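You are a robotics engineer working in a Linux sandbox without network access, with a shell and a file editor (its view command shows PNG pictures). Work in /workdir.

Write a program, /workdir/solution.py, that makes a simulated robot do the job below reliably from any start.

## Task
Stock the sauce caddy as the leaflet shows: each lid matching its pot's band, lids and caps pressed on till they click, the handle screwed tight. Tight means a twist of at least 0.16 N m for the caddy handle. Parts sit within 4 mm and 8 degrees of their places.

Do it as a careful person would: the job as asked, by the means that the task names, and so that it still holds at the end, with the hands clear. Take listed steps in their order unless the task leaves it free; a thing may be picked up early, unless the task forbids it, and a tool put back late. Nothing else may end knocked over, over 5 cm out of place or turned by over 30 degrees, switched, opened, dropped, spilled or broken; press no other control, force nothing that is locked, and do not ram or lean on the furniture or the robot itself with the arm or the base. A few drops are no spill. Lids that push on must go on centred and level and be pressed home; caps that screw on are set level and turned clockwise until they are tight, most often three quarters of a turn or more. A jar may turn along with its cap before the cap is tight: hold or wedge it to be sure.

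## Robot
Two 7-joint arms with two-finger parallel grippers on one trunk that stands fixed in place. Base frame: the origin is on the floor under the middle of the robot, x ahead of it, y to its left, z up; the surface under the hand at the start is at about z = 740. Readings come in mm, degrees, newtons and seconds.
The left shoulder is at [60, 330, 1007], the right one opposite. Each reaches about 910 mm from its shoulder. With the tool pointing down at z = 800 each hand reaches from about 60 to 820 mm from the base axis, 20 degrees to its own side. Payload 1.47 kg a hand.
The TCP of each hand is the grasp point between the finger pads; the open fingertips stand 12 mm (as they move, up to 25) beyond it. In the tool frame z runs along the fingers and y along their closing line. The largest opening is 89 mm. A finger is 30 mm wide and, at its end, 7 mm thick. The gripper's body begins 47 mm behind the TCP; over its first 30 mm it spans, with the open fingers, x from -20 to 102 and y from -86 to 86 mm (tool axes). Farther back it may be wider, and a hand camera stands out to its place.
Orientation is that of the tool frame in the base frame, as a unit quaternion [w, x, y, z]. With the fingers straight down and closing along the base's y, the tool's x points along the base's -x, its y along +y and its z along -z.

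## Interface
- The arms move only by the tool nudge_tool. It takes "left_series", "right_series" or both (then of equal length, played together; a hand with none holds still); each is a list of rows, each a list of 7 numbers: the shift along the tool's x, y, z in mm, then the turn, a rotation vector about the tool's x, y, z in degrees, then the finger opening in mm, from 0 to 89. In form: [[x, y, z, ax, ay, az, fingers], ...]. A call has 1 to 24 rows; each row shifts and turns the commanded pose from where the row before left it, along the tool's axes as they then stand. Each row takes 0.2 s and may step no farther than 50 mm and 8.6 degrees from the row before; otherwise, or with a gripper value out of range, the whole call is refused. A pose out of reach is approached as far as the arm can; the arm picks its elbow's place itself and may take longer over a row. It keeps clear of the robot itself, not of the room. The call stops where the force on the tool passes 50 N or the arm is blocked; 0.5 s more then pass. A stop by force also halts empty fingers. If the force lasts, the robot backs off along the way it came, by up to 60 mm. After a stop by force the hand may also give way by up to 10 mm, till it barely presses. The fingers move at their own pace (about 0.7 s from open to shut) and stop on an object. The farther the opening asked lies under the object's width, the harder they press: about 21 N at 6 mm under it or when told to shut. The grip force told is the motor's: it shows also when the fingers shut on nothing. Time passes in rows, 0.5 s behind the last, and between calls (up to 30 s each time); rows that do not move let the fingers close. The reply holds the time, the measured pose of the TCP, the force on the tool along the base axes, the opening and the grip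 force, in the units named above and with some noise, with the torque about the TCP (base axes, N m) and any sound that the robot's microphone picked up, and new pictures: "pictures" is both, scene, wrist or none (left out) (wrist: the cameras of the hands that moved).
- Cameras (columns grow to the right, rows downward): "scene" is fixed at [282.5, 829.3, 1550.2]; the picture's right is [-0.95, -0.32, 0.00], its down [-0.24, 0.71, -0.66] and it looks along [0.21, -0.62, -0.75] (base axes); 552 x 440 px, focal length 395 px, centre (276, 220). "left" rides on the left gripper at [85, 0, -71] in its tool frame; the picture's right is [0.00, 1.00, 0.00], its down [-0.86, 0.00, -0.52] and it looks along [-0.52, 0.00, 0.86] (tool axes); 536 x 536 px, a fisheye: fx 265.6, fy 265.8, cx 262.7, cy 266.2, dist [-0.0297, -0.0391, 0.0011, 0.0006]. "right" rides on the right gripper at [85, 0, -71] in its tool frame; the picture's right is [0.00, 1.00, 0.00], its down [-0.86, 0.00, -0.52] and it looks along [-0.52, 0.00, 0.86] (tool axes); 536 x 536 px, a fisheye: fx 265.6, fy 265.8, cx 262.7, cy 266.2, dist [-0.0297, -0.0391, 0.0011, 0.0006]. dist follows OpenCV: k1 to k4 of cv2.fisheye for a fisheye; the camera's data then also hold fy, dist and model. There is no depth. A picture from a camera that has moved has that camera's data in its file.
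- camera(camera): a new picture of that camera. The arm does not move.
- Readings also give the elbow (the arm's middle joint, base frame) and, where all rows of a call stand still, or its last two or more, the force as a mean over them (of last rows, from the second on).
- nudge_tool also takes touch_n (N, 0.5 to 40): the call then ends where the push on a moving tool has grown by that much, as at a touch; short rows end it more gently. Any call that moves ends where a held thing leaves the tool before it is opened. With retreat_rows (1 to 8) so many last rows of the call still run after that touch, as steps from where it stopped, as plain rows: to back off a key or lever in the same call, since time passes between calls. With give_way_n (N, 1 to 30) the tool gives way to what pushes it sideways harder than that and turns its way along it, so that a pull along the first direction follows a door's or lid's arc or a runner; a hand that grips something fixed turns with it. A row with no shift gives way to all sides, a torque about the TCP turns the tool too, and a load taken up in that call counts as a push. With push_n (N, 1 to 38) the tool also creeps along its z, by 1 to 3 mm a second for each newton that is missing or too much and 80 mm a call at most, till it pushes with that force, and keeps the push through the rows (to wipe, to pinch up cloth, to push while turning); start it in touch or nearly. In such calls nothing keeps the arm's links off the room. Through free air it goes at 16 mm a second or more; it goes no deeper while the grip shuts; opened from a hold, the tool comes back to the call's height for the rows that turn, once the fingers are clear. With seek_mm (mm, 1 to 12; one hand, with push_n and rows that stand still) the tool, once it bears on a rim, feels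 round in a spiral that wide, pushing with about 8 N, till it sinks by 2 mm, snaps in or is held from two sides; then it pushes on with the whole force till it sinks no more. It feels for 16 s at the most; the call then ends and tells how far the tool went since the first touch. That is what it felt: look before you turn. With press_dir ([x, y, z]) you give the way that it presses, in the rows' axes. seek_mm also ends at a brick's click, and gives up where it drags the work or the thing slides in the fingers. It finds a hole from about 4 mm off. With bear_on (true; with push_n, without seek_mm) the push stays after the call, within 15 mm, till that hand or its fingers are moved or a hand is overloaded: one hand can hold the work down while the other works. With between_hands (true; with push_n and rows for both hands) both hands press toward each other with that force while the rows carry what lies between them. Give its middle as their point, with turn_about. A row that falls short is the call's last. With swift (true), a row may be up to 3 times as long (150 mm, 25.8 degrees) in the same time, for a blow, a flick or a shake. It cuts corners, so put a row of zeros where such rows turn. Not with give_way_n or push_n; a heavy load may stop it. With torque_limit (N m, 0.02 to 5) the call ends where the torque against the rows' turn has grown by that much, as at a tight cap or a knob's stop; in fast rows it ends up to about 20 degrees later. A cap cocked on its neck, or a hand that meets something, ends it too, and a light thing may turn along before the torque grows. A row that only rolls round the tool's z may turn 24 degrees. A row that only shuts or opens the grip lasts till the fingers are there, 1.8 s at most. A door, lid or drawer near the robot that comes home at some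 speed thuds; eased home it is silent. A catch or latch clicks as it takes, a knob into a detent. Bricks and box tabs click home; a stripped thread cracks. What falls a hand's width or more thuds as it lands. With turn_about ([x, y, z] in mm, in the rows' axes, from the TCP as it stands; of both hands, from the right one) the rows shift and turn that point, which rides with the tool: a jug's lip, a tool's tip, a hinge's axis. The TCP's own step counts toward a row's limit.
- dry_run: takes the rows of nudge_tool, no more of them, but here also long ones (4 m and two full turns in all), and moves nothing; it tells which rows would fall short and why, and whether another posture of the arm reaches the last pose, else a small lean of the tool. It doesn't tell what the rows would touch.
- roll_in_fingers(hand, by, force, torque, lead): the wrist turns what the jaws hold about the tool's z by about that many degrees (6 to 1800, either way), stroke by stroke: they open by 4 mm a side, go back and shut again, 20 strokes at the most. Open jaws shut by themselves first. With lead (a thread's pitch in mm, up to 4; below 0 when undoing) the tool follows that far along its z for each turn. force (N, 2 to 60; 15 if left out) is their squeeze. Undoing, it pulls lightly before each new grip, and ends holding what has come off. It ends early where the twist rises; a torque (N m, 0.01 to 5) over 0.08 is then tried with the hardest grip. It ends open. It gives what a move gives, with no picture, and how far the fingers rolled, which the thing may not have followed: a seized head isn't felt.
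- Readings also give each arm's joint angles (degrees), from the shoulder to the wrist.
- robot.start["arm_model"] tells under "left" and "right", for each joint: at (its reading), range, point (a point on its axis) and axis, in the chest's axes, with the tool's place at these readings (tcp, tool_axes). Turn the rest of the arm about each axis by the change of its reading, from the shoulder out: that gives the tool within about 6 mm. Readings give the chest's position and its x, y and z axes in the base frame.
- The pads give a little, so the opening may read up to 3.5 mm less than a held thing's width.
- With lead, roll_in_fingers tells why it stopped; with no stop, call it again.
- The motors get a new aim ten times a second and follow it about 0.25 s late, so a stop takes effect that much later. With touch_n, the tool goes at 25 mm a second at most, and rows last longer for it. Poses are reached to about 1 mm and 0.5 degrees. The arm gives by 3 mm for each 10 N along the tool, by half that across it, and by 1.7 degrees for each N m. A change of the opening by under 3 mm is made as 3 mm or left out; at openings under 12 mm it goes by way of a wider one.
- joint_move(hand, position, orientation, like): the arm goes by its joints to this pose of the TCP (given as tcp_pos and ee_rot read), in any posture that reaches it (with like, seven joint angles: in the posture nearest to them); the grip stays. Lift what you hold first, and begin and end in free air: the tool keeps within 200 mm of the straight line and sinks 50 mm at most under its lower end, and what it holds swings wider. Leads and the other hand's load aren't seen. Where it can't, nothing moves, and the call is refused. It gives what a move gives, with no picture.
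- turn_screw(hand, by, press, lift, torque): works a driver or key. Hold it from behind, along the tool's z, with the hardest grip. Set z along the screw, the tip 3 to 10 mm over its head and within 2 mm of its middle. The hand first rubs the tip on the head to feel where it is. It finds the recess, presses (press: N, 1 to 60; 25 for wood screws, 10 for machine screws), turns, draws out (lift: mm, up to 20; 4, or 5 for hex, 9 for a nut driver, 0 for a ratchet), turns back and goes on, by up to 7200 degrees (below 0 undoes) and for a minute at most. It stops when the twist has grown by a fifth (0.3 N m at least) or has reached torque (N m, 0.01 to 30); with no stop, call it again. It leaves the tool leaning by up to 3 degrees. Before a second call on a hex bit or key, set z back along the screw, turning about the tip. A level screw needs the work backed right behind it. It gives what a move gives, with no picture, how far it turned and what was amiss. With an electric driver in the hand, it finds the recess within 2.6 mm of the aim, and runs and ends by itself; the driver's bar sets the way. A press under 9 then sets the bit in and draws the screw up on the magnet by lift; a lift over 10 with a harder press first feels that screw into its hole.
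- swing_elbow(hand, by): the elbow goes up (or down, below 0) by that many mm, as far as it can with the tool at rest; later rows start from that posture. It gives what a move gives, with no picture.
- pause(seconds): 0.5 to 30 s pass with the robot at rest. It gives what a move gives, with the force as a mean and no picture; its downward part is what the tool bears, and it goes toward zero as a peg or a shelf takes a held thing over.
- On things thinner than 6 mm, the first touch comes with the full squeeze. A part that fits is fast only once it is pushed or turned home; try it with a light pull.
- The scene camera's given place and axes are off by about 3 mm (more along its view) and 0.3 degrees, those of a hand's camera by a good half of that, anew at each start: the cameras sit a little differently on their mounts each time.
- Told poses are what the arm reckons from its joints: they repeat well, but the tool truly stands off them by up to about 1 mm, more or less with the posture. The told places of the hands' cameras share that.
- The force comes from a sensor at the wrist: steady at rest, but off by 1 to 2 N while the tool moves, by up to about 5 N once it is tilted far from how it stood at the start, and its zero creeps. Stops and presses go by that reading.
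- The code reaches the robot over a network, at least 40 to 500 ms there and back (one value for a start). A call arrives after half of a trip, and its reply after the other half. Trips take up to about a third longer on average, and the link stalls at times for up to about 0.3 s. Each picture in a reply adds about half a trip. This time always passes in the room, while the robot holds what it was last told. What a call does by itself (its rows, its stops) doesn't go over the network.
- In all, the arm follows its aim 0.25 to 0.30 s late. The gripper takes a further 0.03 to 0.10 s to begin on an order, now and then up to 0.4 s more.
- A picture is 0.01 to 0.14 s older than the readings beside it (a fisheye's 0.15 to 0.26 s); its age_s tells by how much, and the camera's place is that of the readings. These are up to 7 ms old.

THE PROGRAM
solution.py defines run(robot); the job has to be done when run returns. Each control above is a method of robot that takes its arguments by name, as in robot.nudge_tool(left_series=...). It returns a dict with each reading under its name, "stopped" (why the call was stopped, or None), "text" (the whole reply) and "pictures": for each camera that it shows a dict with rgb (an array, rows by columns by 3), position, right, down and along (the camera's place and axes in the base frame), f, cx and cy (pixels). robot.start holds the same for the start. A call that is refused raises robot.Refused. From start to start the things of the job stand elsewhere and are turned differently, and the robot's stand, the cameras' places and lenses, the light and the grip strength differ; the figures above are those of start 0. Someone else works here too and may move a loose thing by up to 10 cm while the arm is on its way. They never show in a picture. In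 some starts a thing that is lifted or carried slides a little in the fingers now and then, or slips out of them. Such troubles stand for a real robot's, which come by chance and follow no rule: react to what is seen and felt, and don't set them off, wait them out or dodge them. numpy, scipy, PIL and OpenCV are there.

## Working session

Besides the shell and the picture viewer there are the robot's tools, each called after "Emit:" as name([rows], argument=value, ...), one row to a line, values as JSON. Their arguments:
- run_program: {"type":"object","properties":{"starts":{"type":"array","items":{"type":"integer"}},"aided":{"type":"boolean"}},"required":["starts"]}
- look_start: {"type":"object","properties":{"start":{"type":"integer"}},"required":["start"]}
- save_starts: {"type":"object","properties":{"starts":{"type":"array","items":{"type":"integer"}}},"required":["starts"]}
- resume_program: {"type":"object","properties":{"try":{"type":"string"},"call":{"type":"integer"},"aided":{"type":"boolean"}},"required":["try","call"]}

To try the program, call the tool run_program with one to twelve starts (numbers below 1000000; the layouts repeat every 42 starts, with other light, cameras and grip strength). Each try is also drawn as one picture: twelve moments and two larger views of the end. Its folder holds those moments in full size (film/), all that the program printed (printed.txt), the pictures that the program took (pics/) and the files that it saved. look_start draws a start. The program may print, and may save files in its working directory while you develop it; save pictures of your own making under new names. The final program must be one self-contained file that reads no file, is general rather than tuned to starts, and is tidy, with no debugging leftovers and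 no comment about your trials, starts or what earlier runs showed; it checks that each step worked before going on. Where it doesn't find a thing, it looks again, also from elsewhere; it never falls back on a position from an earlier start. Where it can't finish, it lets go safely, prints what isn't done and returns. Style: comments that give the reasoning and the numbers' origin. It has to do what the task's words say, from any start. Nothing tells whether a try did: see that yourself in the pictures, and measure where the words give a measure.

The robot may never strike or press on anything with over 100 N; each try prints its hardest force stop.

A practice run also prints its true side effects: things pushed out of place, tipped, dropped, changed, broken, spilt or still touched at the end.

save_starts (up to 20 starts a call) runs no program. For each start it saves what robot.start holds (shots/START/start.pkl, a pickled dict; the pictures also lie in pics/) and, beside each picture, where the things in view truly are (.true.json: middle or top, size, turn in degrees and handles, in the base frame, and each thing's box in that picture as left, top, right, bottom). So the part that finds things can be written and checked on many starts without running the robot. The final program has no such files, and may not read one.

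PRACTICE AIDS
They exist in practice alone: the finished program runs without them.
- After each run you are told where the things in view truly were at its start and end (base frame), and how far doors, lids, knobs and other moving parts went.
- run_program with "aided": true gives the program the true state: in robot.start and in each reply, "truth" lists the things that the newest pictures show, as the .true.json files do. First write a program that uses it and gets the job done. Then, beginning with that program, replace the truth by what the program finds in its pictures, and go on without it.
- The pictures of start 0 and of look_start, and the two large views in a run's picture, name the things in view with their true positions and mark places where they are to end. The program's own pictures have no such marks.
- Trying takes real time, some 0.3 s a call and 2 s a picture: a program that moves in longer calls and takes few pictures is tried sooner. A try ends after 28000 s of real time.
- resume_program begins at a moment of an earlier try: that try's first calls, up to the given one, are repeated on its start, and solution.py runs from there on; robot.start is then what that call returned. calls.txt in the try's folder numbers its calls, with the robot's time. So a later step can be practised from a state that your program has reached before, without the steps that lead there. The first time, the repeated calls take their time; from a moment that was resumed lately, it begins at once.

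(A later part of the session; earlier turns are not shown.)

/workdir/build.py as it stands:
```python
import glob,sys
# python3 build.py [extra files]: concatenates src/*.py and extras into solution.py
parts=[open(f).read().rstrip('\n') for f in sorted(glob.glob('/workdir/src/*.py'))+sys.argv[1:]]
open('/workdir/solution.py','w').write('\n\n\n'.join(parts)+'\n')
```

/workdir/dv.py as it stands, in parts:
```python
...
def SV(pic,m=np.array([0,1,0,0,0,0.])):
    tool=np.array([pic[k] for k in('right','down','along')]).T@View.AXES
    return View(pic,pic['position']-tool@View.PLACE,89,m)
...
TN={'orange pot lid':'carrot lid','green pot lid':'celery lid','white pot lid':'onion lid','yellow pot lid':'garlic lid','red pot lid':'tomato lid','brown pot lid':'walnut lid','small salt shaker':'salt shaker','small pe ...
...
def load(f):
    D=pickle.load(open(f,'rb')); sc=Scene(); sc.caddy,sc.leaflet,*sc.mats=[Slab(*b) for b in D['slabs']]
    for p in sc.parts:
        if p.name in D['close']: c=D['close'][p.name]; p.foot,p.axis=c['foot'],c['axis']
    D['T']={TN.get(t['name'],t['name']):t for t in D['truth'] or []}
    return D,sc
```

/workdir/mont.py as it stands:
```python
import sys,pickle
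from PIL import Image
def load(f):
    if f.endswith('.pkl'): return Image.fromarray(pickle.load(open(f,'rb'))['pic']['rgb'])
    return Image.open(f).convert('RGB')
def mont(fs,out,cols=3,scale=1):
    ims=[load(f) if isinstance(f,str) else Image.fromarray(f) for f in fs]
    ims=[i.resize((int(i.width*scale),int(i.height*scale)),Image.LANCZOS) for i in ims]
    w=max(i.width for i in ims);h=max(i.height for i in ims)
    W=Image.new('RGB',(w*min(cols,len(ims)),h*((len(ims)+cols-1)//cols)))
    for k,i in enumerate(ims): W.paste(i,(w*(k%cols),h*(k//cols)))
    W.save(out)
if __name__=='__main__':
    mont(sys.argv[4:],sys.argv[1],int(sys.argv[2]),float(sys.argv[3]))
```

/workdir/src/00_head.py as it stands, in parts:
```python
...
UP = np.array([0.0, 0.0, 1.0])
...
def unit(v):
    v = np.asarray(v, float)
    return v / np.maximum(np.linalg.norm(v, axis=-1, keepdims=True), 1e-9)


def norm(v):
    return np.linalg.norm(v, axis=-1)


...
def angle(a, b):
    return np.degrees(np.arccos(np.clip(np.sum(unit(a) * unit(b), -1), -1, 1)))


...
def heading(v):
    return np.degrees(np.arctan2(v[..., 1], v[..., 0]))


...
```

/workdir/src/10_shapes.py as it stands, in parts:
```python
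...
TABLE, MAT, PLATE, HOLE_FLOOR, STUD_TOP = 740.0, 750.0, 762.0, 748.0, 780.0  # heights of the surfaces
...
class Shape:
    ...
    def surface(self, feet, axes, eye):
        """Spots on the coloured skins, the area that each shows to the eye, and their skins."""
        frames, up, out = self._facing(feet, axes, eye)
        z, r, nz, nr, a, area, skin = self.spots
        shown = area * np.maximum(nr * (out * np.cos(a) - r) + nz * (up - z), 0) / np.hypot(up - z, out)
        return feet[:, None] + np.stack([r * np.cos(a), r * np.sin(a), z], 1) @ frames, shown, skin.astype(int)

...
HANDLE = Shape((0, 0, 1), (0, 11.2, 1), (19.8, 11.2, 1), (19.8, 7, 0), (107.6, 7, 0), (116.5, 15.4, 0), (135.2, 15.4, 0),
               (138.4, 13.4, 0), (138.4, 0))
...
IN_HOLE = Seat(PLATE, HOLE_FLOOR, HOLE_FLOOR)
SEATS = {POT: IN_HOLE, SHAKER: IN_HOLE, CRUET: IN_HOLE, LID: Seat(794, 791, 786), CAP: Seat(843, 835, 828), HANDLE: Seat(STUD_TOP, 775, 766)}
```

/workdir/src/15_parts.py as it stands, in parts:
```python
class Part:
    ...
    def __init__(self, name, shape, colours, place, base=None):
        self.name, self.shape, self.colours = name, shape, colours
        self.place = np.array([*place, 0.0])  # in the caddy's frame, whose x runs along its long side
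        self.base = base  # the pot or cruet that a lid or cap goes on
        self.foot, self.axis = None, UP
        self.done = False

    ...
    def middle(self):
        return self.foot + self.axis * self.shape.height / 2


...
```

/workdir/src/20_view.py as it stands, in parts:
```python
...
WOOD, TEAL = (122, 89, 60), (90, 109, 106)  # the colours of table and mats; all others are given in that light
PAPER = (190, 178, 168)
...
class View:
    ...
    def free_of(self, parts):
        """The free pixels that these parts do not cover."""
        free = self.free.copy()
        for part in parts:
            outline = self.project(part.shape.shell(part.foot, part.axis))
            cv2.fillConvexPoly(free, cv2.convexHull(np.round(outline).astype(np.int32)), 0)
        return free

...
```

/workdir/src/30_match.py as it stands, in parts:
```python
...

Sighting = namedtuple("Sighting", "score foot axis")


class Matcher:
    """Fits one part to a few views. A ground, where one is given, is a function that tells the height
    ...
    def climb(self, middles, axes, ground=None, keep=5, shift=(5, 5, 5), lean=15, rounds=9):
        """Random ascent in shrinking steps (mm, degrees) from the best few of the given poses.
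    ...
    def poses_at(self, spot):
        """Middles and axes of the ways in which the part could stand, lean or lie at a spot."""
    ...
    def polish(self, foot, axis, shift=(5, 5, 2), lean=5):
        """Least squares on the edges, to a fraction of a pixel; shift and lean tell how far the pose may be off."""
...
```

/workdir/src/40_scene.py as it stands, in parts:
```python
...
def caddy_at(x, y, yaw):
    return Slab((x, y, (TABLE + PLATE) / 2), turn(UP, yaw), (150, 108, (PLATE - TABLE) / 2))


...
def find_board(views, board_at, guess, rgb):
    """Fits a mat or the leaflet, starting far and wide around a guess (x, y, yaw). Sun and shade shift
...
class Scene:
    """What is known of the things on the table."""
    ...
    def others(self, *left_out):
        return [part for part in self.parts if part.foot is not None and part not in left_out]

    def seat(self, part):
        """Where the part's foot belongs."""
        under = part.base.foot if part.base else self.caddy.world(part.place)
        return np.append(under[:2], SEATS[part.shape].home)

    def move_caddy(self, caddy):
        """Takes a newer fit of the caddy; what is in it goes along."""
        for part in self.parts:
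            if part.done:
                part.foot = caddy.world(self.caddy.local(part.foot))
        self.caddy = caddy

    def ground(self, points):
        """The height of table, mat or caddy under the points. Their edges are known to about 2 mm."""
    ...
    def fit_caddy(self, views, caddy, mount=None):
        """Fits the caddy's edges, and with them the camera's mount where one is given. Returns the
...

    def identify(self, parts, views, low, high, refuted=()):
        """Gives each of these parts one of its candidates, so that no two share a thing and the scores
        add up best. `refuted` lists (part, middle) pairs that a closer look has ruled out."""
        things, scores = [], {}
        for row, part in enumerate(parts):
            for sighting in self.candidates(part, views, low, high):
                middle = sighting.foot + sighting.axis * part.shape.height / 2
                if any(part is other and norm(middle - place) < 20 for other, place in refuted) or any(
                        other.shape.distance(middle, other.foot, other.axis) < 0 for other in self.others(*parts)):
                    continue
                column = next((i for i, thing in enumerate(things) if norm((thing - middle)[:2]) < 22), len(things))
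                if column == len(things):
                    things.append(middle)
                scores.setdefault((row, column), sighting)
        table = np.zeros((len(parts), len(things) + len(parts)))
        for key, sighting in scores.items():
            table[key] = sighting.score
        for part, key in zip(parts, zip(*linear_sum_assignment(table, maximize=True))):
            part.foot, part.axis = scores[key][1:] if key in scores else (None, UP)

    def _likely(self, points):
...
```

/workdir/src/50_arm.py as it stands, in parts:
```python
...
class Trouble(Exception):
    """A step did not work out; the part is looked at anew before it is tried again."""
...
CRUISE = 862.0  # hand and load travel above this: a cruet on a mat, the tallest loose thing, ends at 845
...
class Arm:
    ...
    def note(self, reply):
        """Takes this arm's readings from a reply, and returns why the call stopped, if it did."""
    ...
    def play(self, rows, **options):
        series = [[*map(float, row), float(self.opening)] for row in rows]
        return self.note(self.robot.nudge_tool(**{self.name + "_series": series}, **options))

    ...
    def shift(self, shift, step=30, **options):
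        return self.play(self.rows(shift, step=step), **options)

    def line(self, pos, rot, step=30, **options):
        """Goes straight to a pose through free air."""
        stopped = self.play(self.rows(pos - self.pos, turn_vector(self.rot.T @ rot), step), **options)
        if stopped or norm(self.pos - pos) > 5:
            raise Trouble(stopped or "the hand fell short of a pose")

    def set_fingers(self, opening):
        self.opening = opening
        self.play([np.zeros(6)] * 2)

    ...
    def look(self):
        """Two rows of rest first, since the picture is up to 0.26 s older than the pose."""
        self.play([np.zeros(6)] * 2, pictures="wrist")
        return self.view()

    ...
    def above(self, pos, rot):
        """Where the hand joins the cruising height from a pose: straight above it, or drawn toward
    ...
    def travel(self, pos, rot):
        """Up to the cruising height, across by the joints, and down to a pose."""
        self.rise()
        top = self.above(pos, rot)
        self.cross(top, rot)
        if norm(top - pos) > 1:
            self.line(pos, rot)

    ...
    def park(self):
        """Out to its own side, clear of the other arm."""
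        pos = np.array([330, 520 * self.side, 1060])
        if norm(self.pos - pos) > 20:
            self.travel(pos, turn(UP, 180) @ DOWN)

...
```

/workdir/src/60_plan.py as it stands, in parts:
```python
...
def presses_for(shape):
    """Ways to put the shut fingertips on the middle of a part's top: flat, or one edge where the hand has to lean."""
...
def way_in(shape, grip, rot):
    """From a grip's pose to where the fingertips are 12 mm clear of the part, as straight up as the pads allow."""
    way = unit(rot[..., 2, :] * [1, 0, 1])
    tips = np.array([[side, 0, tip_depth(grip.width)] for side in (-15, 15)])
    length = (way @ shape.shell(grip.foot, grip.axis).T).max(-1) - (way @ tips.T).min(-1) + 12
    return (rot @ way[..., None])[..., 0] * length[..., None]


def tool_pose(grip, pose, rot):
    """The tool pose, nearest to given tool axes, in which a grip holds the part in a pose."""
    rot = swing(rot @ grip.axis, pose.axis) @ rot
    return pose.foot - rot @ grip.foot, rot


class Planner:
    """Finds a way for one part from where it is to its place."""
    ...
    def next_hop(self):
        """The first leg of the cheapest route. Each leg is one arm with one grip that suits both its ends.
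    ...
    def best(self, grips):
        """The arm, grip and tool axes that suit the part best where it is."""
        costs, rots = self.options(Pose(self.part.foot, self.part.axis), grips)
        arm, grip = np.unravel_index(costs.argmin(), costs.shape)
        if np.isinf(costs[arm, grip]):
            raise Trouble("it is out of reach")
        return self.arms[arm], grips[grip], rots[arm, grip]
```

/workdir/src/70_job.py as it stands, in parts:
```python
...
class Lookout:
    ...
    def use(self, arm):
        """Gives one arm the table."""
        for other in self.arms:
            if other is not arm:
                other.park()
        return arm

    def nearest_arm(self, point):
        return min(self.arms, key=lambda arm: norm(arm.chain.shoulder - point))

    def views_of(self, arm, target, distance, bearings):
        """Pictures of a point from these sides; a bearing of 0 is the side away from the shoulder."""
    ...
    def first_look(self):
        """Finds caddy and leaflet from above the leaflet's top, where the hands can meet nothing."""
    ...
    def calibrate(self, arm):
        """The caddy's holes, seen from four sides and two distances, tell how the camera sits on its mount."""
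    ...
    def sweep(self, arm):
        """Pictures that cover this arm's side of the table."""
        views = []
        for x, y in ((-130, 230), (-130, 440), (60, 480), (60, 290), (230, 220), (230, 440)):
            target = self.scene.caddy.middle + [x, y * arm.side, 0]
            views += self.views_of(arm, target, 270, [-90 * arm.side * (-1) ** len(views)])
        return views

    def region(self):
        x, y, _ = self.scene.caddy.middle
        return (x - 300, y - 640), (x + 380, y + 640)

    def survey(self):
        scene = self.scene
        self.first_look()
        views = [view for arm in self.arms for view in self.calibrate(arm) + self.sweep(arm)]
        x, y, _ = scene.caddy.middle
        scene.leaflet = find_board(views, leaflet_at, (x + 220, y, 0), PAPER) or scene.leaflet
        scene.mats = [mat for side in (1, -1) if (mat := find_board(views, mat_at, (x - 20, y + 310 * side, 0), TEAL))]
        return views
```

```bash
cd /workdir && cat > t13.py <<'EOF'
# identify on old survey pictures -> lay/N.pkl (scene state) ; prints disagreement with truth
from dv import *
os.makedirs('lay',exist_ok=True)
for s in map(int,sys.argv[1:]):
    D=pickle.load(open(f'sv/{s}.pkl','rb')); vs=[SV(p) for p in D['pics']]; T={TN.get(t['name'],t['name']):t for t in D['truth']}
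    sc=Scene(); t=T['sauce caddy']; sc.caddy=caddy_at(*t['centre'][:2],t['yaw']); x,y,_=sc.caddy.middle
    sc.leaflet=find_board(vs,leaflet_at,(x+220,y,0),PAPER); sc.mats=[find_board(vs,mat_at,(x-20,y+310*k,0),TEAL) for k in(1,-1)]
    sc.identify(sc.parts,vs,(x-260,y-600),(x+380,y+640))
    pickle.dump(dict(slabs=[(b.middle,b.axes,b.half) for b in [sc.caddy,sc.leaflet]+sc.mats],truth=D['truth'],close={p.name:dict(foot=p.foot,axis=p.axis) for p in sc.parts}),open(f'lay/{s}.pkl','wb'))
    print(s,[(p.name,None) if p.foot is None else (p.name,int(norm(p.middle-T[p.name]['centre'])),int(angle(p.axis,UP)),T[p.name]['tilt']) for p in sc.parts if p.foot is None or p.name in T and (norm(p.middle-T[p.name]['centre'])>8 or abs(angle(p.axis,UP)-T[p.name]['tilt'])>15)],flush=True)
EOF
(python3 t13.py $(seq 0 2 41) > /tmp/a.txt 2>&1 &) ; (python3 t13.py $(seq 1 2 41) > /tmp/b.txt 2>&1 &) ; sleep 1; cat runs/009_start8/printed.txt | head -60
```

```text
   cam c0 [ 84.6   -0.96 -70.52]
   cam c1 [ 86.28   0.13 -70.16]
   cam c2 [ 86.38   0.3  -70.82]
hover [479.5, 397.9, 840.2] [0.0, 1.0, -0.001, 0.0] [0.1, -0.1, 0.3] 88.9 0.0 {'stopped': None, 'time_s': 13.2}
zero [479.9, 397.5, 840.1] [0.0, 1.0, -0.001, 0.0] [0.0, -0.2, 0.0] 88.9 0.1 {'stopped': None, 'time_s': 14.0}
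zero [479.8, 397.4, 840.1] [0.0, 1.0, -0.001, 0.0] [0.0, -0.2, 0.0] 88.9 0.0 {'stopped': None, 'time_s': 14.9}
corr [480.6, 396.4, 840.1] [0.0, 1.0, -0.001, 0.0] [0.0, -0.1, -0.2] 88.9 0.1 {'stopped': None, 'time_s': 15.8}
corr [479.9, 397.3, 840.2] [0.0, 1.0, 0.003, 0.0] [-0.3, -0.1, -0.2] 88.9 0.0 {'stopped': None, 'time_s': 16.6}
corr [479.8, 397.2, 839.0] [0.0, 1.0, -0.001, -0.001] [0.1, -0.1, 0.0] 88.9 0.0 {'stopped': None, 'time_s': 17.5}
   cam pot_hover [ 8.606e+01  3.000e-02 -7.047e+01]
down [479.7, 396.7, 800.1] [0.0, 1.0, -0.001, -0.001] [-0.1, -0.3, 0.1] 70.0 0.0 {'stopped': None, 'time_s': 20.0}
grip [479.6, 396.8, 800.0] [0.003, 1.0, -0.001, 0.003] [-0.2, -0.3, 0.0] 48.8 22.5 {'stopped': None, 'time_s': 21.2}
   cam pot_grip [ 8.662e+01  5.000e-02 -7.048e+01]
lift [481.1, 397.2, 860.9] [-0.001, 1.0, 0.002, -0.002] [0.0, -0.2, -0.7] 48.8 28.4 {'stopped': None, 'time_s': 23.1}
over [538.7, 304.8, 824.1] [0.001, 1.0, 0.0, -0.001] [0.1, -0.1, -0.7] 48.8 27.4 {'stopped': None, 'time_s': 27.6}
   cam pot_over [ 86.16   0.34 -70.47]
STOP stopped in row 1 (left hand): the force on the tool changed by as much as was asked; the commanded pose now lies on the row's line, as far along as the tool got
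in [539.1, 306.1, 798.1] [0.002, 1.0, 0.0, -0.001] [-0.2, -0.1, 0.4] 48.8 27.7 {'stopped': "stopped in row 1 (left hand): the force on the tool changed by as much as was asked; the commanded pose now lies on the row's line, as far along as the tool got", 'time_s': 30.0, 'stopped in row 1 (left hand)': "the force on the tool changed by as much as was asked; the commanded pose now lies on the row's line, as far along as the tool got"}
open [539.0, 306.1, 798.1] [0.002, 1.0, 0.0, -0.001] [-0.1, -0.1, 0.1] 61.6 0.0 {'stopped': None, 'time_s': 31.0}
   cam pot_in [ 8.633e+01 -8.000e-02 -7.058e+01]
   cam lid_hover [ 85.2   -1.04 -70.1 ]
down [363.6, 587.1, 775.2] [0.0, -0.706, 0.708, 0.0] [0.0, -0.2, 0.3] 71.5 0.0 {'stopped': None, 'time_s': 39.6}
grip [363.5, 587.0, 775.3] [0.0, -0.706, 0.708, 0.0] [0.2, -0.1, 0.4] 56.1 27.6 {'stopped': None, 'time_s': 41.6}
   cam lid_grip [ 85.2   -0.94 -70.3 ]
lift [363.5, 586.9, 870.1] [0.0, -0.706, 0.708, 0.0] [0.1, -0.1, -0.2] 56.1 27.4 {'stopped': None, 'time_s': 43.1}
over [538.6, 304.4, 826.0] [0.0, 1.0, 0.0, -0.002] [-0.1, -0.1, 0.1] 56.1 27.5 {'stopped': None, 'time_s': 48.3}
   cam lid_over [ 86.02  -0.2  -70.54]
STOP stopped in row 1 (left hand): the force on the tool changed by as much as was asked; the commanded pose now lies on the row's line, as far along as the tool got
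touch [538.8, 304.9, 816.1] [0.0, 1.0, 0.0, -0.002] [0.4, 0.0, -0.1] 56.1 28.0 {'stopped': "stopped in row 1 (left hand): the force on the tool changed by as much as was asked; the commanded pose now lies on the row's line, as far along as the tool got", 'time_s': 50.0, 'stopped in row 1 (left hand)': "the force on the tool changed by as much as was asked; the commanded pose now lies on the row's line, as far along as the tool got"}
   cam lid_touch [ 86.22   0.1  -70.25]
push15 [540.9, 304.7, 810.4] [0.002, 1.0, 0.001, 0.003] [-3.7, 0.7, 14.0] 56.1 27.7 {'stopped': None, 'time_s': 52.1}
push36 [543.6, 304.8, 786.0] [0.0, 1.0, 0.001, 0.005] [-6.1, 0.2, 26.6] 55.2 26.1 {'stopped': None, 'time_s': 54.0, 'heard': 'snap'}
   cam lid_push [ 85.91   0.17 -70.84]
time_s: 54.0
left_tcp_pos: [543.6, 304.8, 786.0]
left_ee_rot: [0.0, 1.0, 0.001, 0.005]
left_contact_force: [-6.1, 0.2, 26.6]
left_mean force: [-3.11, 0.47, 18.05]
left_ft_torque: [0.19, 0.22, -0.02]
left_width: 55.2
left_gripper_force: 26.1
left_joint angles: [23.1, 20.3, -20.2, 125.5, 11.9, 35.3, -5.5]
left_elbow: [203.0, 289.1, 1264.8]
right_tcp_pos: [399.2, -350.5, 1000.3]
right_ee_rot: [0.001, 0.707, 0.708, 0.001]
right_contact_force: [0.1, 0.3, -0.1]
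right_mean force: [-0.01, 0.26, -0.23]
right_ft_torque: [-0.05, 0.01, 0.0]
right_width: 88.9
right_gripper_force: 0.1
right_joint angles: [44.3, -35.6, -38.8, 135.9, -22.2, 74.4, -72.7]
right_elbow: [-15.1, -448.9, 1268.9]
left joints allow a turn about the tool's z of: [220.0, -210.0]
chest position: [-0.5, -0.2, 1007.1]
chest axes: [[1.0, 0.0, 0.0006], [0.0, 1.0, 0.0003], [-0.0006, -0.0003, 1.0]]
heard: snap
open [542.9, 304.7, 786.2] [0.0, 1.0, 0.001, 0.005] [-0.1, -0.1, 0.1] 70.4 0.0 {'stopped': None, 'time_s': 56.1}
   cam lid_on [ 86.74   0.13 -70.6 ]
narrow [534.9, 304.8, 835.8] [-0.001, 1.0, 0.001, -0.005] [0.1, 0.1, 0.2] 25.3 0.1 {'stopped': None, 'time_s': 58.7}
STOP stopped in row 1 (left hand): the force on the tool changed by as much as was asked; the commanded pose now lies on the row's line, as far along as the tool got
```

```bash
cd /workdir && python3 - <<'EOF'
p='/workdir/src/70_job.py'; s=open(p).read()
s=s[:s.index('    def region(self):')]+'''    def survey(self):
        scene = self.scene
        self.first_look()
        views = [view for arm in self.arms[::-1] for view in self.calibrate(arm) + self.sweep(arm)]
        x, y, _ = scene.caddy.middle
        scene.leaflet = find_board(views, leaflet_at, (x + 220, y, 0), PAPER) or scene.leaflet
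        scene.mats = [mat for side in (1, -1) if (mat := find_board(views, mat_at, (x - 20, y + 310 * side, 0), TEAL))]
        scene.identify(scene.parts, views, scene.caddy.middle, 700)

    def locate(self, part, hint=None):
        """Looks at a part from three sides. Where it is not, it is sought around there, then all over the table."""
        scene, refuted = self.scene, []
        for attempt in range(6):
            if part.foot is None and (hint is None or attempt):
                scene.identify(scene.loose(), [view for arm in self.arms for view in self.sweep(arm)], scene.caddy.middle, 700, refuted)
                if part.foot is None:
                    break
            spot = hint if part.foot is None else part.middle
            views = self.views_of(self.nearest_arm(spot), spot, 220, np.array([-120, 0, 120]) + 25 * attempt)
            nearby = [other for other in scene.loose() if other.foot is None or norm(other.middle - spot) < 110]
            lost = [other for other in nearby if other.foot is None or not scene.refit(other, views, other is part)]
            if lost:
                scene.identify(lost, views, spot, 200, refuted)
            if part not in lost:
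                return
            refuted.append((part, spot))
        raise Trouble("it was not found")
'''
open(p,'w').write(s)

p='/workdir/src/40_scene.py'; s=open(p).read()
s=s.replace('''    def seat(self, part):''','''    def loose(self):
        return [part for part in self.parts if not part.done]

    def seat(self, part):''')
s=s.replace('''    def identify(self, parts, views, low, high, refuted=()):''','''    def identify(self, parts, views, around, reach, refuted=()):''')
s=s.replace('''        things, scores = [], {}
''','''        things, scores = [], {}
        # The mats lie along the table's near edge, and the right one at its end: beyond that is the floor.
        low, high = np.maximum(around - reach, self.caddy.middle - [260, 600, 0]), np.minimum(around + reach, self.caddy.middle + [380, 700, 0])
''')
s=s.replace('''            table[key] = sighting.score
        for part, key in zip(parts, zip(*linear_sum_assignment(table, maximize=True))):
            part.foot, part.axis = scores[key][1:] if key in scores else (None, UP)
''','''            table[key] = sighting.score - 0.6 * SEEN
        for part, key in zip(parts, zip(*linear_sum_assignment(table, maximize=True))):
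            part.score, part.foot, part.axis = scores[key] if table[key] > 0 else (0, None, UP)

    def refit(self, part, views, thorough):
        """Fits a part anew where it was last seen, if thorough in every attitude. Tells whether it is still there."""
        matcher = Matcher(part, views, self.others(part))
        poses = (part.middle[None], part.axis[None])
        if thorough:
            poses = map(np.concatenate, zip(poses, matcher.poses_at(part.middle)))
        sighting = max(matcher.climb(*poses, self.ground, keep=6), key=lambda found: found.score + 0.02 * (found.axis[2] > 0.99))
        sighting = matcher.polish(*sighting[1:])
        if sighting.score < max(SEEN, 0.6 * part.score):
            return False
        part.score, foot, axis = sighting
        if angle(axis, UP) < 6:
            foot, axis = foot + (axis - UP) * part.shape.height / 2, UP
        shell = part.shape.shell(foot, axis)
        foot = foot + UP * np.clip((self.ground(shell) - shell[:, 2]).max(), -3, 3)
        _, part.foot, part.axis = matcher.polish(foot, axis, shift=(3, 3, 0.01), lean=0.01)
        return True
''')
open(p,'w').write(s)
p='/workdir/src/30_match.py'; s=open(p).read()
s=s.replace('''Sighting = namedtuple("Sighting", "score foot axis")
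''','''Sighting = namedtuple("Sighting", "score foot axis")
SEEN = 0.2  # from close by a part scores 0.3 to 0.75, and bare table about 0.1
''')
open(p,'w').write(s)
p='/workdir/src/15_parts.py'; s=open(p).read()
s=s.replace('''        self.foot, self.axis = None, UP
''','''        self.score, self.foot, self.axis = 0, None, UP
''')
open(p,'w').write(s)
EOF
cat > src/80_work.py <<'EOF'
# ---------------------------------------------------------------- doing the job

TIGHT = 0.24  # N m: half as much again as the task asks for


class Stocker(Lookout):
    """Takes the parts to their places."""

    def __init__(self, robot):
        super().__init__(robot)
        self.grip = None  # how the part in work sits in the fingers

    def pick(self, part, hop):
        arm, grip = self.use(hop.arm), hop.grip
        pos, rot = tool_pose(grip, part, hop.take)
        out = way_in(part.shape, grip, rot)
        arm.opening = 2 * (part.shape.radius + SIDE_ROOM)
        arm.travel(pos + out, rot)
        # A last look from just above: the part may have been moved, and here the arm errs as it will in the grip.
        seen = Matcher(part, [arm.look()], self.scene.others(part)).polish(part.foot, part.axis, shift=(2, 2, 0.1), lean=0.1)
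        if seen.score < max(0.6 * SEEN, 0.4 * part.score) or norm(seen.foot - part.foot) > 4:
            raise Trouble("it was moved")
        part.foot = seen.foot
        pos, rot = tool_pose(grip, part, rot)
        arm.shift(pos - arm.pos, step=5, touch_n=5)
        if norm(pos - arm.pos) > 4:
            raise Trouble("the fingers met something")
        arm.set_fingers(grip.width - 8)
        if abs(arm.width - grip.width) > 3.5:
            raise Trouble("the fingers did not close on it")
        self.hold(arm, part, part.foot, part.axis, centred=True)

    def hold(self, arm, part, foot, axis, centred=False):
        """Notes how a part sits in the hand. Closing pads centre it between them."""
        keep = [1, 1 - centred, 1]
        self.grip = Grip((foot - arm.pos) @ arm.rot * keep, unit(axis @ arm.rot * keep), arm.width, 0)
        arm.load, part.foot = part.shape.shell(*self.grip[:2]), None

    def check_grip(self, arm, part):
        """Measures where the part is in the fingers. Returns the view, with the part masked out."""
        view = arm.look()
        if arm.width < self.grip.width - 5:
            raise Trouble("it slipped out of the fingers")
        part.foot, part.axis = arm.pos + arm.rot @ self.grip.foot, arm.rot @ self.grip.axis
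        matcher = Matcher(part, [view])
        kept = matcher.polish(part.foot, part.axis, shift=(0.5, 0.5, 0.5), lean=1)
        slid = matcher.polish(*matcher.climb(part.middle[None], part.axis[None], lean=8, rounds=20)[0][1:], shift=(3, 3, 3))
        _, part.foot, part.axis = slid if slid.score > kept.score + 0.03 else kept
        view.free = view.free_of([part])
        self.hold(arm, part, part.foot, part.axis)
        return view

    def aim(self, part, views):
        """The place for a part's foot, measured by the camera that is about to put it there."""
        scene = self.scene
        agreement, caddy, _ = scene.fit_caddy(views, scene.caddy)
        if agreement > 0.4:
            scene.move_caddy(caddy)
        if part.base:
            base = part.base
            base.foot = Matcher(base, views, scene.others(base)).polish(base.foot, UP, shift=(1, 1, 0.01), lean=0.01).foot
        return scene.seat(part)

    def set_down(self, arm, part, target, rot):
        """Leaves the part in a pose on a free surface."""
        arm.travel(*tool_pose(self.grip, Pose(target.foot + 35 * UP, target.axis), rot))
        self.check_grip(arm, part)
        arm.line(*tool_pose(self.grip, Pose(target.foot + 14 * UP, target.axis), rot))
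        arm.shift(-22 * UP, step=1.5, touch_n=3)
        self.release(arm, part)

    def release(self, arm, part):
        part.foot, part.axis = arm.pos + arm.rot @ self.grip.foot, arm.rot @ self.grip.axis
        arm.set_fingers(2 * (part.shape.radius + SIDE_ROOM))
        out, self.grip, arm.load = way_in(part.shape, self.grip, arm.rot), None, arm.load[:0]
        arm.line(arm.pos + out, arm.rot, step=15)

    def put_in(self, arm, part, rot):
        """Lowers the part onto its seat."""
        seat, views, place = SEATS[part.shape], [], self.scene.seat(part)

        def foot_height():
            return (arm.pos + arm.rot @ self.grip.foot)[2]

        def over(height):
            return tool_pose(self.grip, Pose(np.append(place[:2], height), UP), rot)

        for go, height in ((arm.travel, max(CRUISE, seat.rim + 45)), (arm.line, seat.rim + 16)):
            go(*over(height))
            views.append(self.check_grip(arm, part))
            place = self.aim(part, views)
        arm.line(*over(seat.rim + 6))
        arm.shift((seat.rest - 4 - foot_height()) * UP, step=1.5, touch_n=5)
        if seat is IN_HOLE and foot_height() > seat.rest + 4:
            arm.play([np.zeros(6)] * 2, push_n=8, seek_mm=4, press_dir=(-UP @ arm.rot).tolist())
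            if foot_height() > seat.rest + 7:
                raise Trouble("it did not go into its hole")

    def press(self, part):
        """Presses a lid or cap with the shut fingertips until it clicks."""
        arm, grip, rot = Planner(self.scene, self.arms, part).best(presses_for(part.shape))
        pos, rot = tool_pose(grip, Pose(part.foot, UP), rot)
        self.use(arm).set_fingers(0)
        arm.travel(pos + 8 * UP, rot)
        arm.shift(-20 * UP, step=1.5, touch_n=3)
        start = arm.pos
        for _ in range(14):
            if "snap" in arm.heard or arm.force[2] > 42:
                break
            # A pushing arm also yields sideways: steer against that drift, and with the side force (0.15 mm a newton).
            arm.shift((start - arm.pos + 0.15 * arm.force) * [1, 1, 0] - 2 * UP)
        arm.shift(25 * UP)
        if "snap" not in arm.heard:
            raise Trouble("it did not click")

    def screw(self, arm, part):
        for _ in range(3):
            arm.note(arm.robot.roll_in_fingers(hand=arm.name, by=1080, force=20, torque=TIGHT, lead=1.5))
            print(arm.reply["text"])
            break

    def stock(self, part, hint):
        for _ in range(5):
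            self.locate(part, hint)
            hop = Planner(self.scene, self.arms, part).next_hop()
            self.source = (hop.arm, Pose(part.foot, part.axis), hop.take)
            self.pick(part, hop)
            if not hop.target:
                break
            self.set_down(hop.arm, part, hop.target, hop.leave)
        else:
            raise Trouble("it could not be stood up")
        arm = hop.arm
        arm.heard = ""
        self.put_in(arm, part, hop.leave)
        if part.shape is HANDLE:
            self.screw(arm, part)
        self.release(arm, part)
        if part.base and "snap" not in arm.heard:
            self.press(part)
        part.foot, part.axis, part.done = self.scene.seat(part), UP, True

    def recover(self, part):
        """Gets the hands empty and clear. Returns where to look for the part, if it was dropped."""
        hint = None
        if self.grip:
            arm, pose, rot = self.source
            try:
                if arm.width > self.grip.width - 5:
                    self.set_down(arm, part, pose, rot)
            except Trouble:
                pass
            hint, self.grip, arm.load = np.append(arm.pos[:2], MAT), None, arm.load[:0]
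        for arm in self.arms:
            arm.set_fingers(max(arm.opening, 2 * (part.shape.radius + SIDE_ROOM)))
            arm.shift(arm.above(arm.pos, arm.rot) - arm.pos)
        return hint


def run(robot):
    stocker = Stocker(robot)
    stocker.survey()
    for part in stocker.scene.parts:
        hint = None
        for _ in range(3):
            try:
                stocker.stock(part, hint)
                break
            except Trouble as trouble:
                print(f"{part.name}: {trouble}")
                hint = stocker.recover(part)
    for arm in stocker.arms:
        arm.park()
    print("not done:", [part.name for part in stocker.scene.loose()])
EOF
cat > dev/log.py <<'EOF'
import pickle,time,zlib
np.set_printoptions(precision=1,suppress=True,linewidth=200)
_REC=[];_T0=time.time();_TR={}
_TN={'orange pot lid':'carrot lid','green pot lid':'celery lid','white pot lid':'onion lid','yellow pot lid':'garlic lid','red pot lid':'tomato lid','brown pot lid':'walnut lid','small salt shaker':'salt shaker','small pepper shaker':'pepper shaker'}
_N=[0];_PICS=[];_S=[None]
def _pack(v):
    if not hasattr(v,'n'): v.n=len(_PICS); _PICS.append(dict(pic=v.picture,p=v.tcp,w=v._w,eye=v.eye,axes=v.axes))
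    return v.n
def _wrap(cls,name):
    def deco(f):
        orig=getattr(cls,name); setattr(cls,name,lambda self,*a,**k:f(orig,self,*a,**k))
    return deco
def _state(sc): return dict(slabs=[(b.middle,b.axes,b.half) for b in [sc.caddy,sc.leaflet]+sc.mats],parts={p.name:(p.score,p.foot,p.axis,p.done) for p in sc.parts})
def _tr(p):
    t=_TR.get(p.name)
    return '' if t is None or p.foot is None else f" err {p.middle-t['centre']} ttilt {t['tilt']}"
@_wrap(View,'__init__')
def _(o,s,pic,tcp,w,m): s._w=w; o(s,pic,tcp,w,m)
@_wrap(Arm,'note')
def _(o,s,r):
    _N[0]+=r is not s.robot.start
    for t in r.get('truth') or []: _TR[_TN.get(t['name'],t['name'])]=t
    x=o(s,r)
    if r.get('heard'): print('      heard',r['heard'],'#',_N[0])
    if x and 'as much as was asked' not in x: print('      STOP #',_N[0],x)
    return x
@_wrap(Arm,'play')
def _(o,s,rows,**k):
    x=o(s,rows,**k); g=_S[0] and _S[0].grip
    if set(k)-{'pictures'} or norm(s.force)>4:
        print('      ',','.join(k),'stop' if x else '', 'tcp',s.pos,'foot',g and s.pos+s.rot@g.foot,'F',s.force,'T',(s.torque*100).round(),'w',s.width)
        if 'seek_mm' in k: print('      ',[l for l in s.reply['text'].split('\n') if not l.startswith(('left','right','chest','time'))])
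    return x
@_wrap(Scene,'refit')
def _(o,s,p,views,th):
    st=_state(s); old=p.middle,p.score; x=o(s,p,views,th)
    if th or not x:
        _REC.append(('refit',p.name,[_pack(v) for v in views],st,(p.foot,p.axis)))
        print(f'   refit[{len(_REC)-1}] {p.name} {x} {old[1]:.2f}->{p.score:.2f} foot {p.foot} tilt {angle(p.axis,UP):.0f} moved {norm(p.middle-old[0]):.1f}'+_tr(p))
    return x
@_wrap(Scene,'identify')
def _(o,s,parts,views,*a):
    _REC.append(('identify',[p.name for p in parts],[_pack(v) for v in views],_state(s),a[:2])); o(s,parts,views,*a)
    print(f'   identify[{len(_REC)-1}]','; '.join(f'{p.name} {p.score:.2f} {None if p.foot is None else p.middle.astype(int)} {angle(p.axis,UP):.0f}' for p in parts))
@_wrap(Planner,'next_hop')
def _(o,s):
    h=o(s); print(f'   hop {h.arm.name} slant {90+heading(h.grip.axis[::2]):.0f} w {h.grip.width:.0f} foot {h.grip.foot} lean {angle(h.take[:,2],-UP):.0f}->{angle(h.leave[:,2],-UP):.0f} to',h.target and (h.target.foot,h.target.axis)); return h
@_wrap(Stocker,'pick')
def _(o,s,p,h):
    o(s,p,h); print('   picked',s.grip.foot,f'{90+heading(s.grip.axis[::2]):.1f} w',s.grip.width)
@_wrap(Matcher,'polish')
def _(o,s,f,a,**k):
    r=o(s,f,a,**k)
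    if len(s.views)<3: print(f'        polish n{len(s.views)} {r.score:.2f} d {r.foot-f} a {angle(a,r.axis):.1f}')
    return r
@_wrap(Stocker,'check_grip')
def _(o,s,arm,p):
    g=s.grip; v=o(s,arm,p); _REC.append(('grip',p.name,[_pack(v)],tuple(g),tuple(s.grip))); t=_TR.get(p.name)
    print(f'   grip[{len(_REC)-1}] d {s.grip.foot-g.foot} da {np.degrees(s.grip.axis-g.axis)}',t and arm.pos+arm.rot@(s.grip.foot+s.grip.axis*p.shape.height/2)-t['centre'] if t else ''); return v
@_wrap(Scene,'fit_caddy')
def _(o,s,views,c,m=None):
    r=o(s,views,c,m); print(f'        caddy {r[0]:.2f}',r[1].middle[:2],f'{heading(r[1].axes[:,0]):.2f}',r[2].round(2).tolist() or ''); return r
@_wrap(Stocker,'aim')
def _(o,s,*a):
    p,views=a[-2:]; b=s.scene.seat(p); _REC.append(('aim',p.name,[_pack(v) for v in views],_state(s.scene),tuple(s.grip))); r=o(s,*a); print(f'   aim[{len(_REC)-1}]',r,'d',r-b,_tr(p.base) if p.base else ''); return r
@_wrap(Stocker,'stock')
def _(o,s,p,*a):
    _S[0]=s; print(f'== {p.name} call {_N[0]} t {time.time()-_T0:.0f} cpu {time.process_time():.0f}')
    _REC.append(('stock',p.name,_N[0],_state(s.scene),[a.mount for a in s.arms])); return o(s,p,*a)
_run=run
def run(robot):
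    try: _run(robot)
    finally:
        pickle.dump((_REC,_PICS),open('rec.pkl','wb')); print('END',_N[0],time.time()-_T0,time.process_time())
EOF
cat /tmp/a.txt /tmp/b.txt; python3 build.py dev/log.py
```

```text
0 []
2 []
1 []
3 []
```

Emit:
run_program(starts=[4], aided=true)

```text
start 4: the program ran to its end; ended at 2874 s after 1279 calls; force stops 0; side effects: lid walnut on the floor; picture: runs/016_start4/film.png
truly, at the start (base frame, mm): sauce caddy middle [536.0, 72.0, 760.0], turned -92.0 degrees; carrot pot middle [435.0, 390.0, 773.0], turned -90.0 degrees; celery pot middle [486.0, 529.0, 769.0], turned 102.0 degrees; onion pot middle [476.0, -327.0, 773.0], turned 162.0 degrees; garlic pot middle [519.0, -165.0, 773.0], turned -93.0 degrees; tomato pot middle [594.0, 334.0, 773.0], turned 67.0 degrees; walnut pot middle [376.0, -316.0, 769.0], turned 36.0 degrees; oil cruet middle [734.0, 417.0, 787.0], turned -111.0 degrees; vinegar cruet middle [677.0, -187.0, 797.0], turned 102.0 degrees; small salt shaker middle [583.0, 506.0, 783.0], turned -133.0 degrees; small pepper shaker middle [604.0, -243.0, 783.0], turned 127.0 degrees; orange pot lid middle [513.0, 390.0, 756.0], turned -90.0 degrees; green pot lid middle [384.0, 298.0, 754.0], turned 101.0 degrees; white pot lid middle [514.0, -245.0, 756.0], turned -93.0 degrees; yellow pot lid middle [442.0, -171.0, 756.0], turned 93.0 degrees; red pot lid middle [406.0, 522.0, 752.0], turned -103.0 degrees
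truly, at the end (base frame, mm): sauce caddy middle [534.0, 71.0, 760.0], turned -92.0 degrees; carrot pot middle [467.0, 184.0, 771.0], turned -118.0 degrees; celery pot middle [465.0, 111.0, 771.0], turned 58.0 degrees; onion pot middle [462.0, 37.0, 771.0], turned 155.0 degrees; garlic pot middle [459.0, -38.0, 771.0], turned -79.0 degrees; tomato pot middle [541.0, 181.0, 771.0], turned 36.0 degrees; walnut pot middle [376.0, -316.0, 769.0], turned 36.0 degrees; oil cruet middle [614.0, 178.0, 795.0], turned 117.0 degrees; vinegar cruet middle [605.0, -43.0, 795.0], turned 133.0 degrees; small salt shaker middle [610.0, 113.0, 781.0], turned -180.0 degrees; small pepper shaker middle [606.0, 24.0, 781.0], turned 142.0 degrees; orange pot lid middle [467.0, 184.0, 792.0], turned -106.0 degrees; green pot lid middle [465.0, 111.0, 792.0], turned 145.0 degrees; white pot lid middle [462.0, 37.0, 792.0], turned -64.0 degrees; yellow pot lid middle [459.0, -38.0, 792.0], turned 107.0 degrees; red pot lid middle [541.0, 181.0, 792.0], turned 122.0 degrees
 tilt 88 moved 5.0
   hop left slant -36 w 31 foot [ 70.5   0.  120.4] lean 52->36 to (array([498.9, 309.1, 750. ]), array([0., 0., 1.]))
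        polish n1 0.47 d [ 0.5 -0.2  0. ] a 0.0
       touch_n  tcp [ 514.5 -193.3  779.4] foot None F [-0.7 -1.7  0.1] T [12. -8. 20.] w 42.8
   picked [ 70.7  -0.  120.3] -36.0 w 31.5
        polish n1 0.42 d [-0.9  0.  -0. ] a 0.7
        polish n1 0.48 d [ 0.1 -0.2  0.6] a 1.2
   grip[217] d [-3.3 -0.1  0.7] da [ 1.  -0.1 -0.7] 
       touch_n stop tcp [512.8 309.  889.5] foot [499.3 309.1 751.7] F [-1.  -1.7  0.3] T [ 24. -11. -15.] w 31.5
   refit[218] handle True 0.60->0.49 foot [497.8 307.7 750. ] tilt 0 moved 2.7
   hop left slant 0 w 31 foot [ -0.    0.  134.7] lean 0->0 to None
        polish n1 0.52 d [0.4 0.5 0. ] a 0.0
       touch_n  tcp [499.1 308.7 884.6] foot None F [-0.9 -1.9 -0.1] T [ 28. -14.   0.] w 42.8
   picked [ -0.6   0.  134.6] -0.0 w 31.5
        polish n1 0.42 d [-0.2 -1.1 -0.2] a 0.7
        polish n1 0.44 d [ 0.4 -0.2 -0.1] a 0.2
   grip[219] d [0.4 1.1 0.2] da [-0.2 -0.7  0. ] 
        caddy 0.62 [532.1  71.2] -90.06 
   aim[220] [534.1  71.2 766. ] d [-3.2  0.1  0. ] 
        polish n1 0.39 d [ 0.1 -0.1  0.3] a 0.1
        polish n1 0.41 d [ 0.3 -0.2  0.6] a 0.3
   grip[221] d [ 0.1  0.1 -0.3] da [-0.1 -0.   0. ] 
        caddy 0.62 [531.9  71.2] -89.98 
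   aim[222] [533.9  71.2 766. ] d [-0.2 -0.   0. ] 
       touch_n stop tcp [535.3  70.1 914.5] foot [534.7  71.3 780.1] F [-0.3 -1.6  0.2] T [ 22. -10.   0.] w 31.5
      STOP # 1276 the grip shut on nothing
time_s: 2867.1
left_tcp_pos: [534.3, 71.2, 911.4]
left_ee_rot: [-0.011, 0.996, -0.088, -0.001]
left_contact_force: [-0.6, -1.7, 0.1]
left_mean force: [-0.4, -1.72, 0.11]
left_ft_torque: [0.26, -0.1, 0.0]
left_width: 0.0
left_gripper_force: 21.6
left_joint angles: [27.9, 16.8, 1.3, 104.8, -1.8, 59.1, 19.9]
left_elbow: [178.9, 265.9, 1272.0]
right_tcp_pos: [329.7, -519.7, 1059.9]
right_ee_rot: [0.001, 1.0, 0.001, 0.002]
right_contact_force: [0.7, 1.3, -0.1]
right_mean force: [0.75, 1.3, -0.08]
right_ft_torque: [-0.23, 0.13, 0.02]
right_width: 42.8
right_gripper_force: 0.1
right_joint angles: [-33.4, -29.4, -1.3, 129.1, -0.6, 80.0, -34.6]
right_elbow: [-22.0, -276.9, 1288.1]
chest position: [-0.0, 0.1, 1006.9]
chest axes: [[1.0, 0.0, 0.0], [0.0, 1.0, 0.0], [0.0, 0.0, 1.0]]
fingers rolled: 160.0
strokes: 2
stopped: the grip shut on nothing
not done: ['walnut pot', 'walnut lid', 'pepper shaker']
END 1279 2744.9154081344604 297.380369817
```

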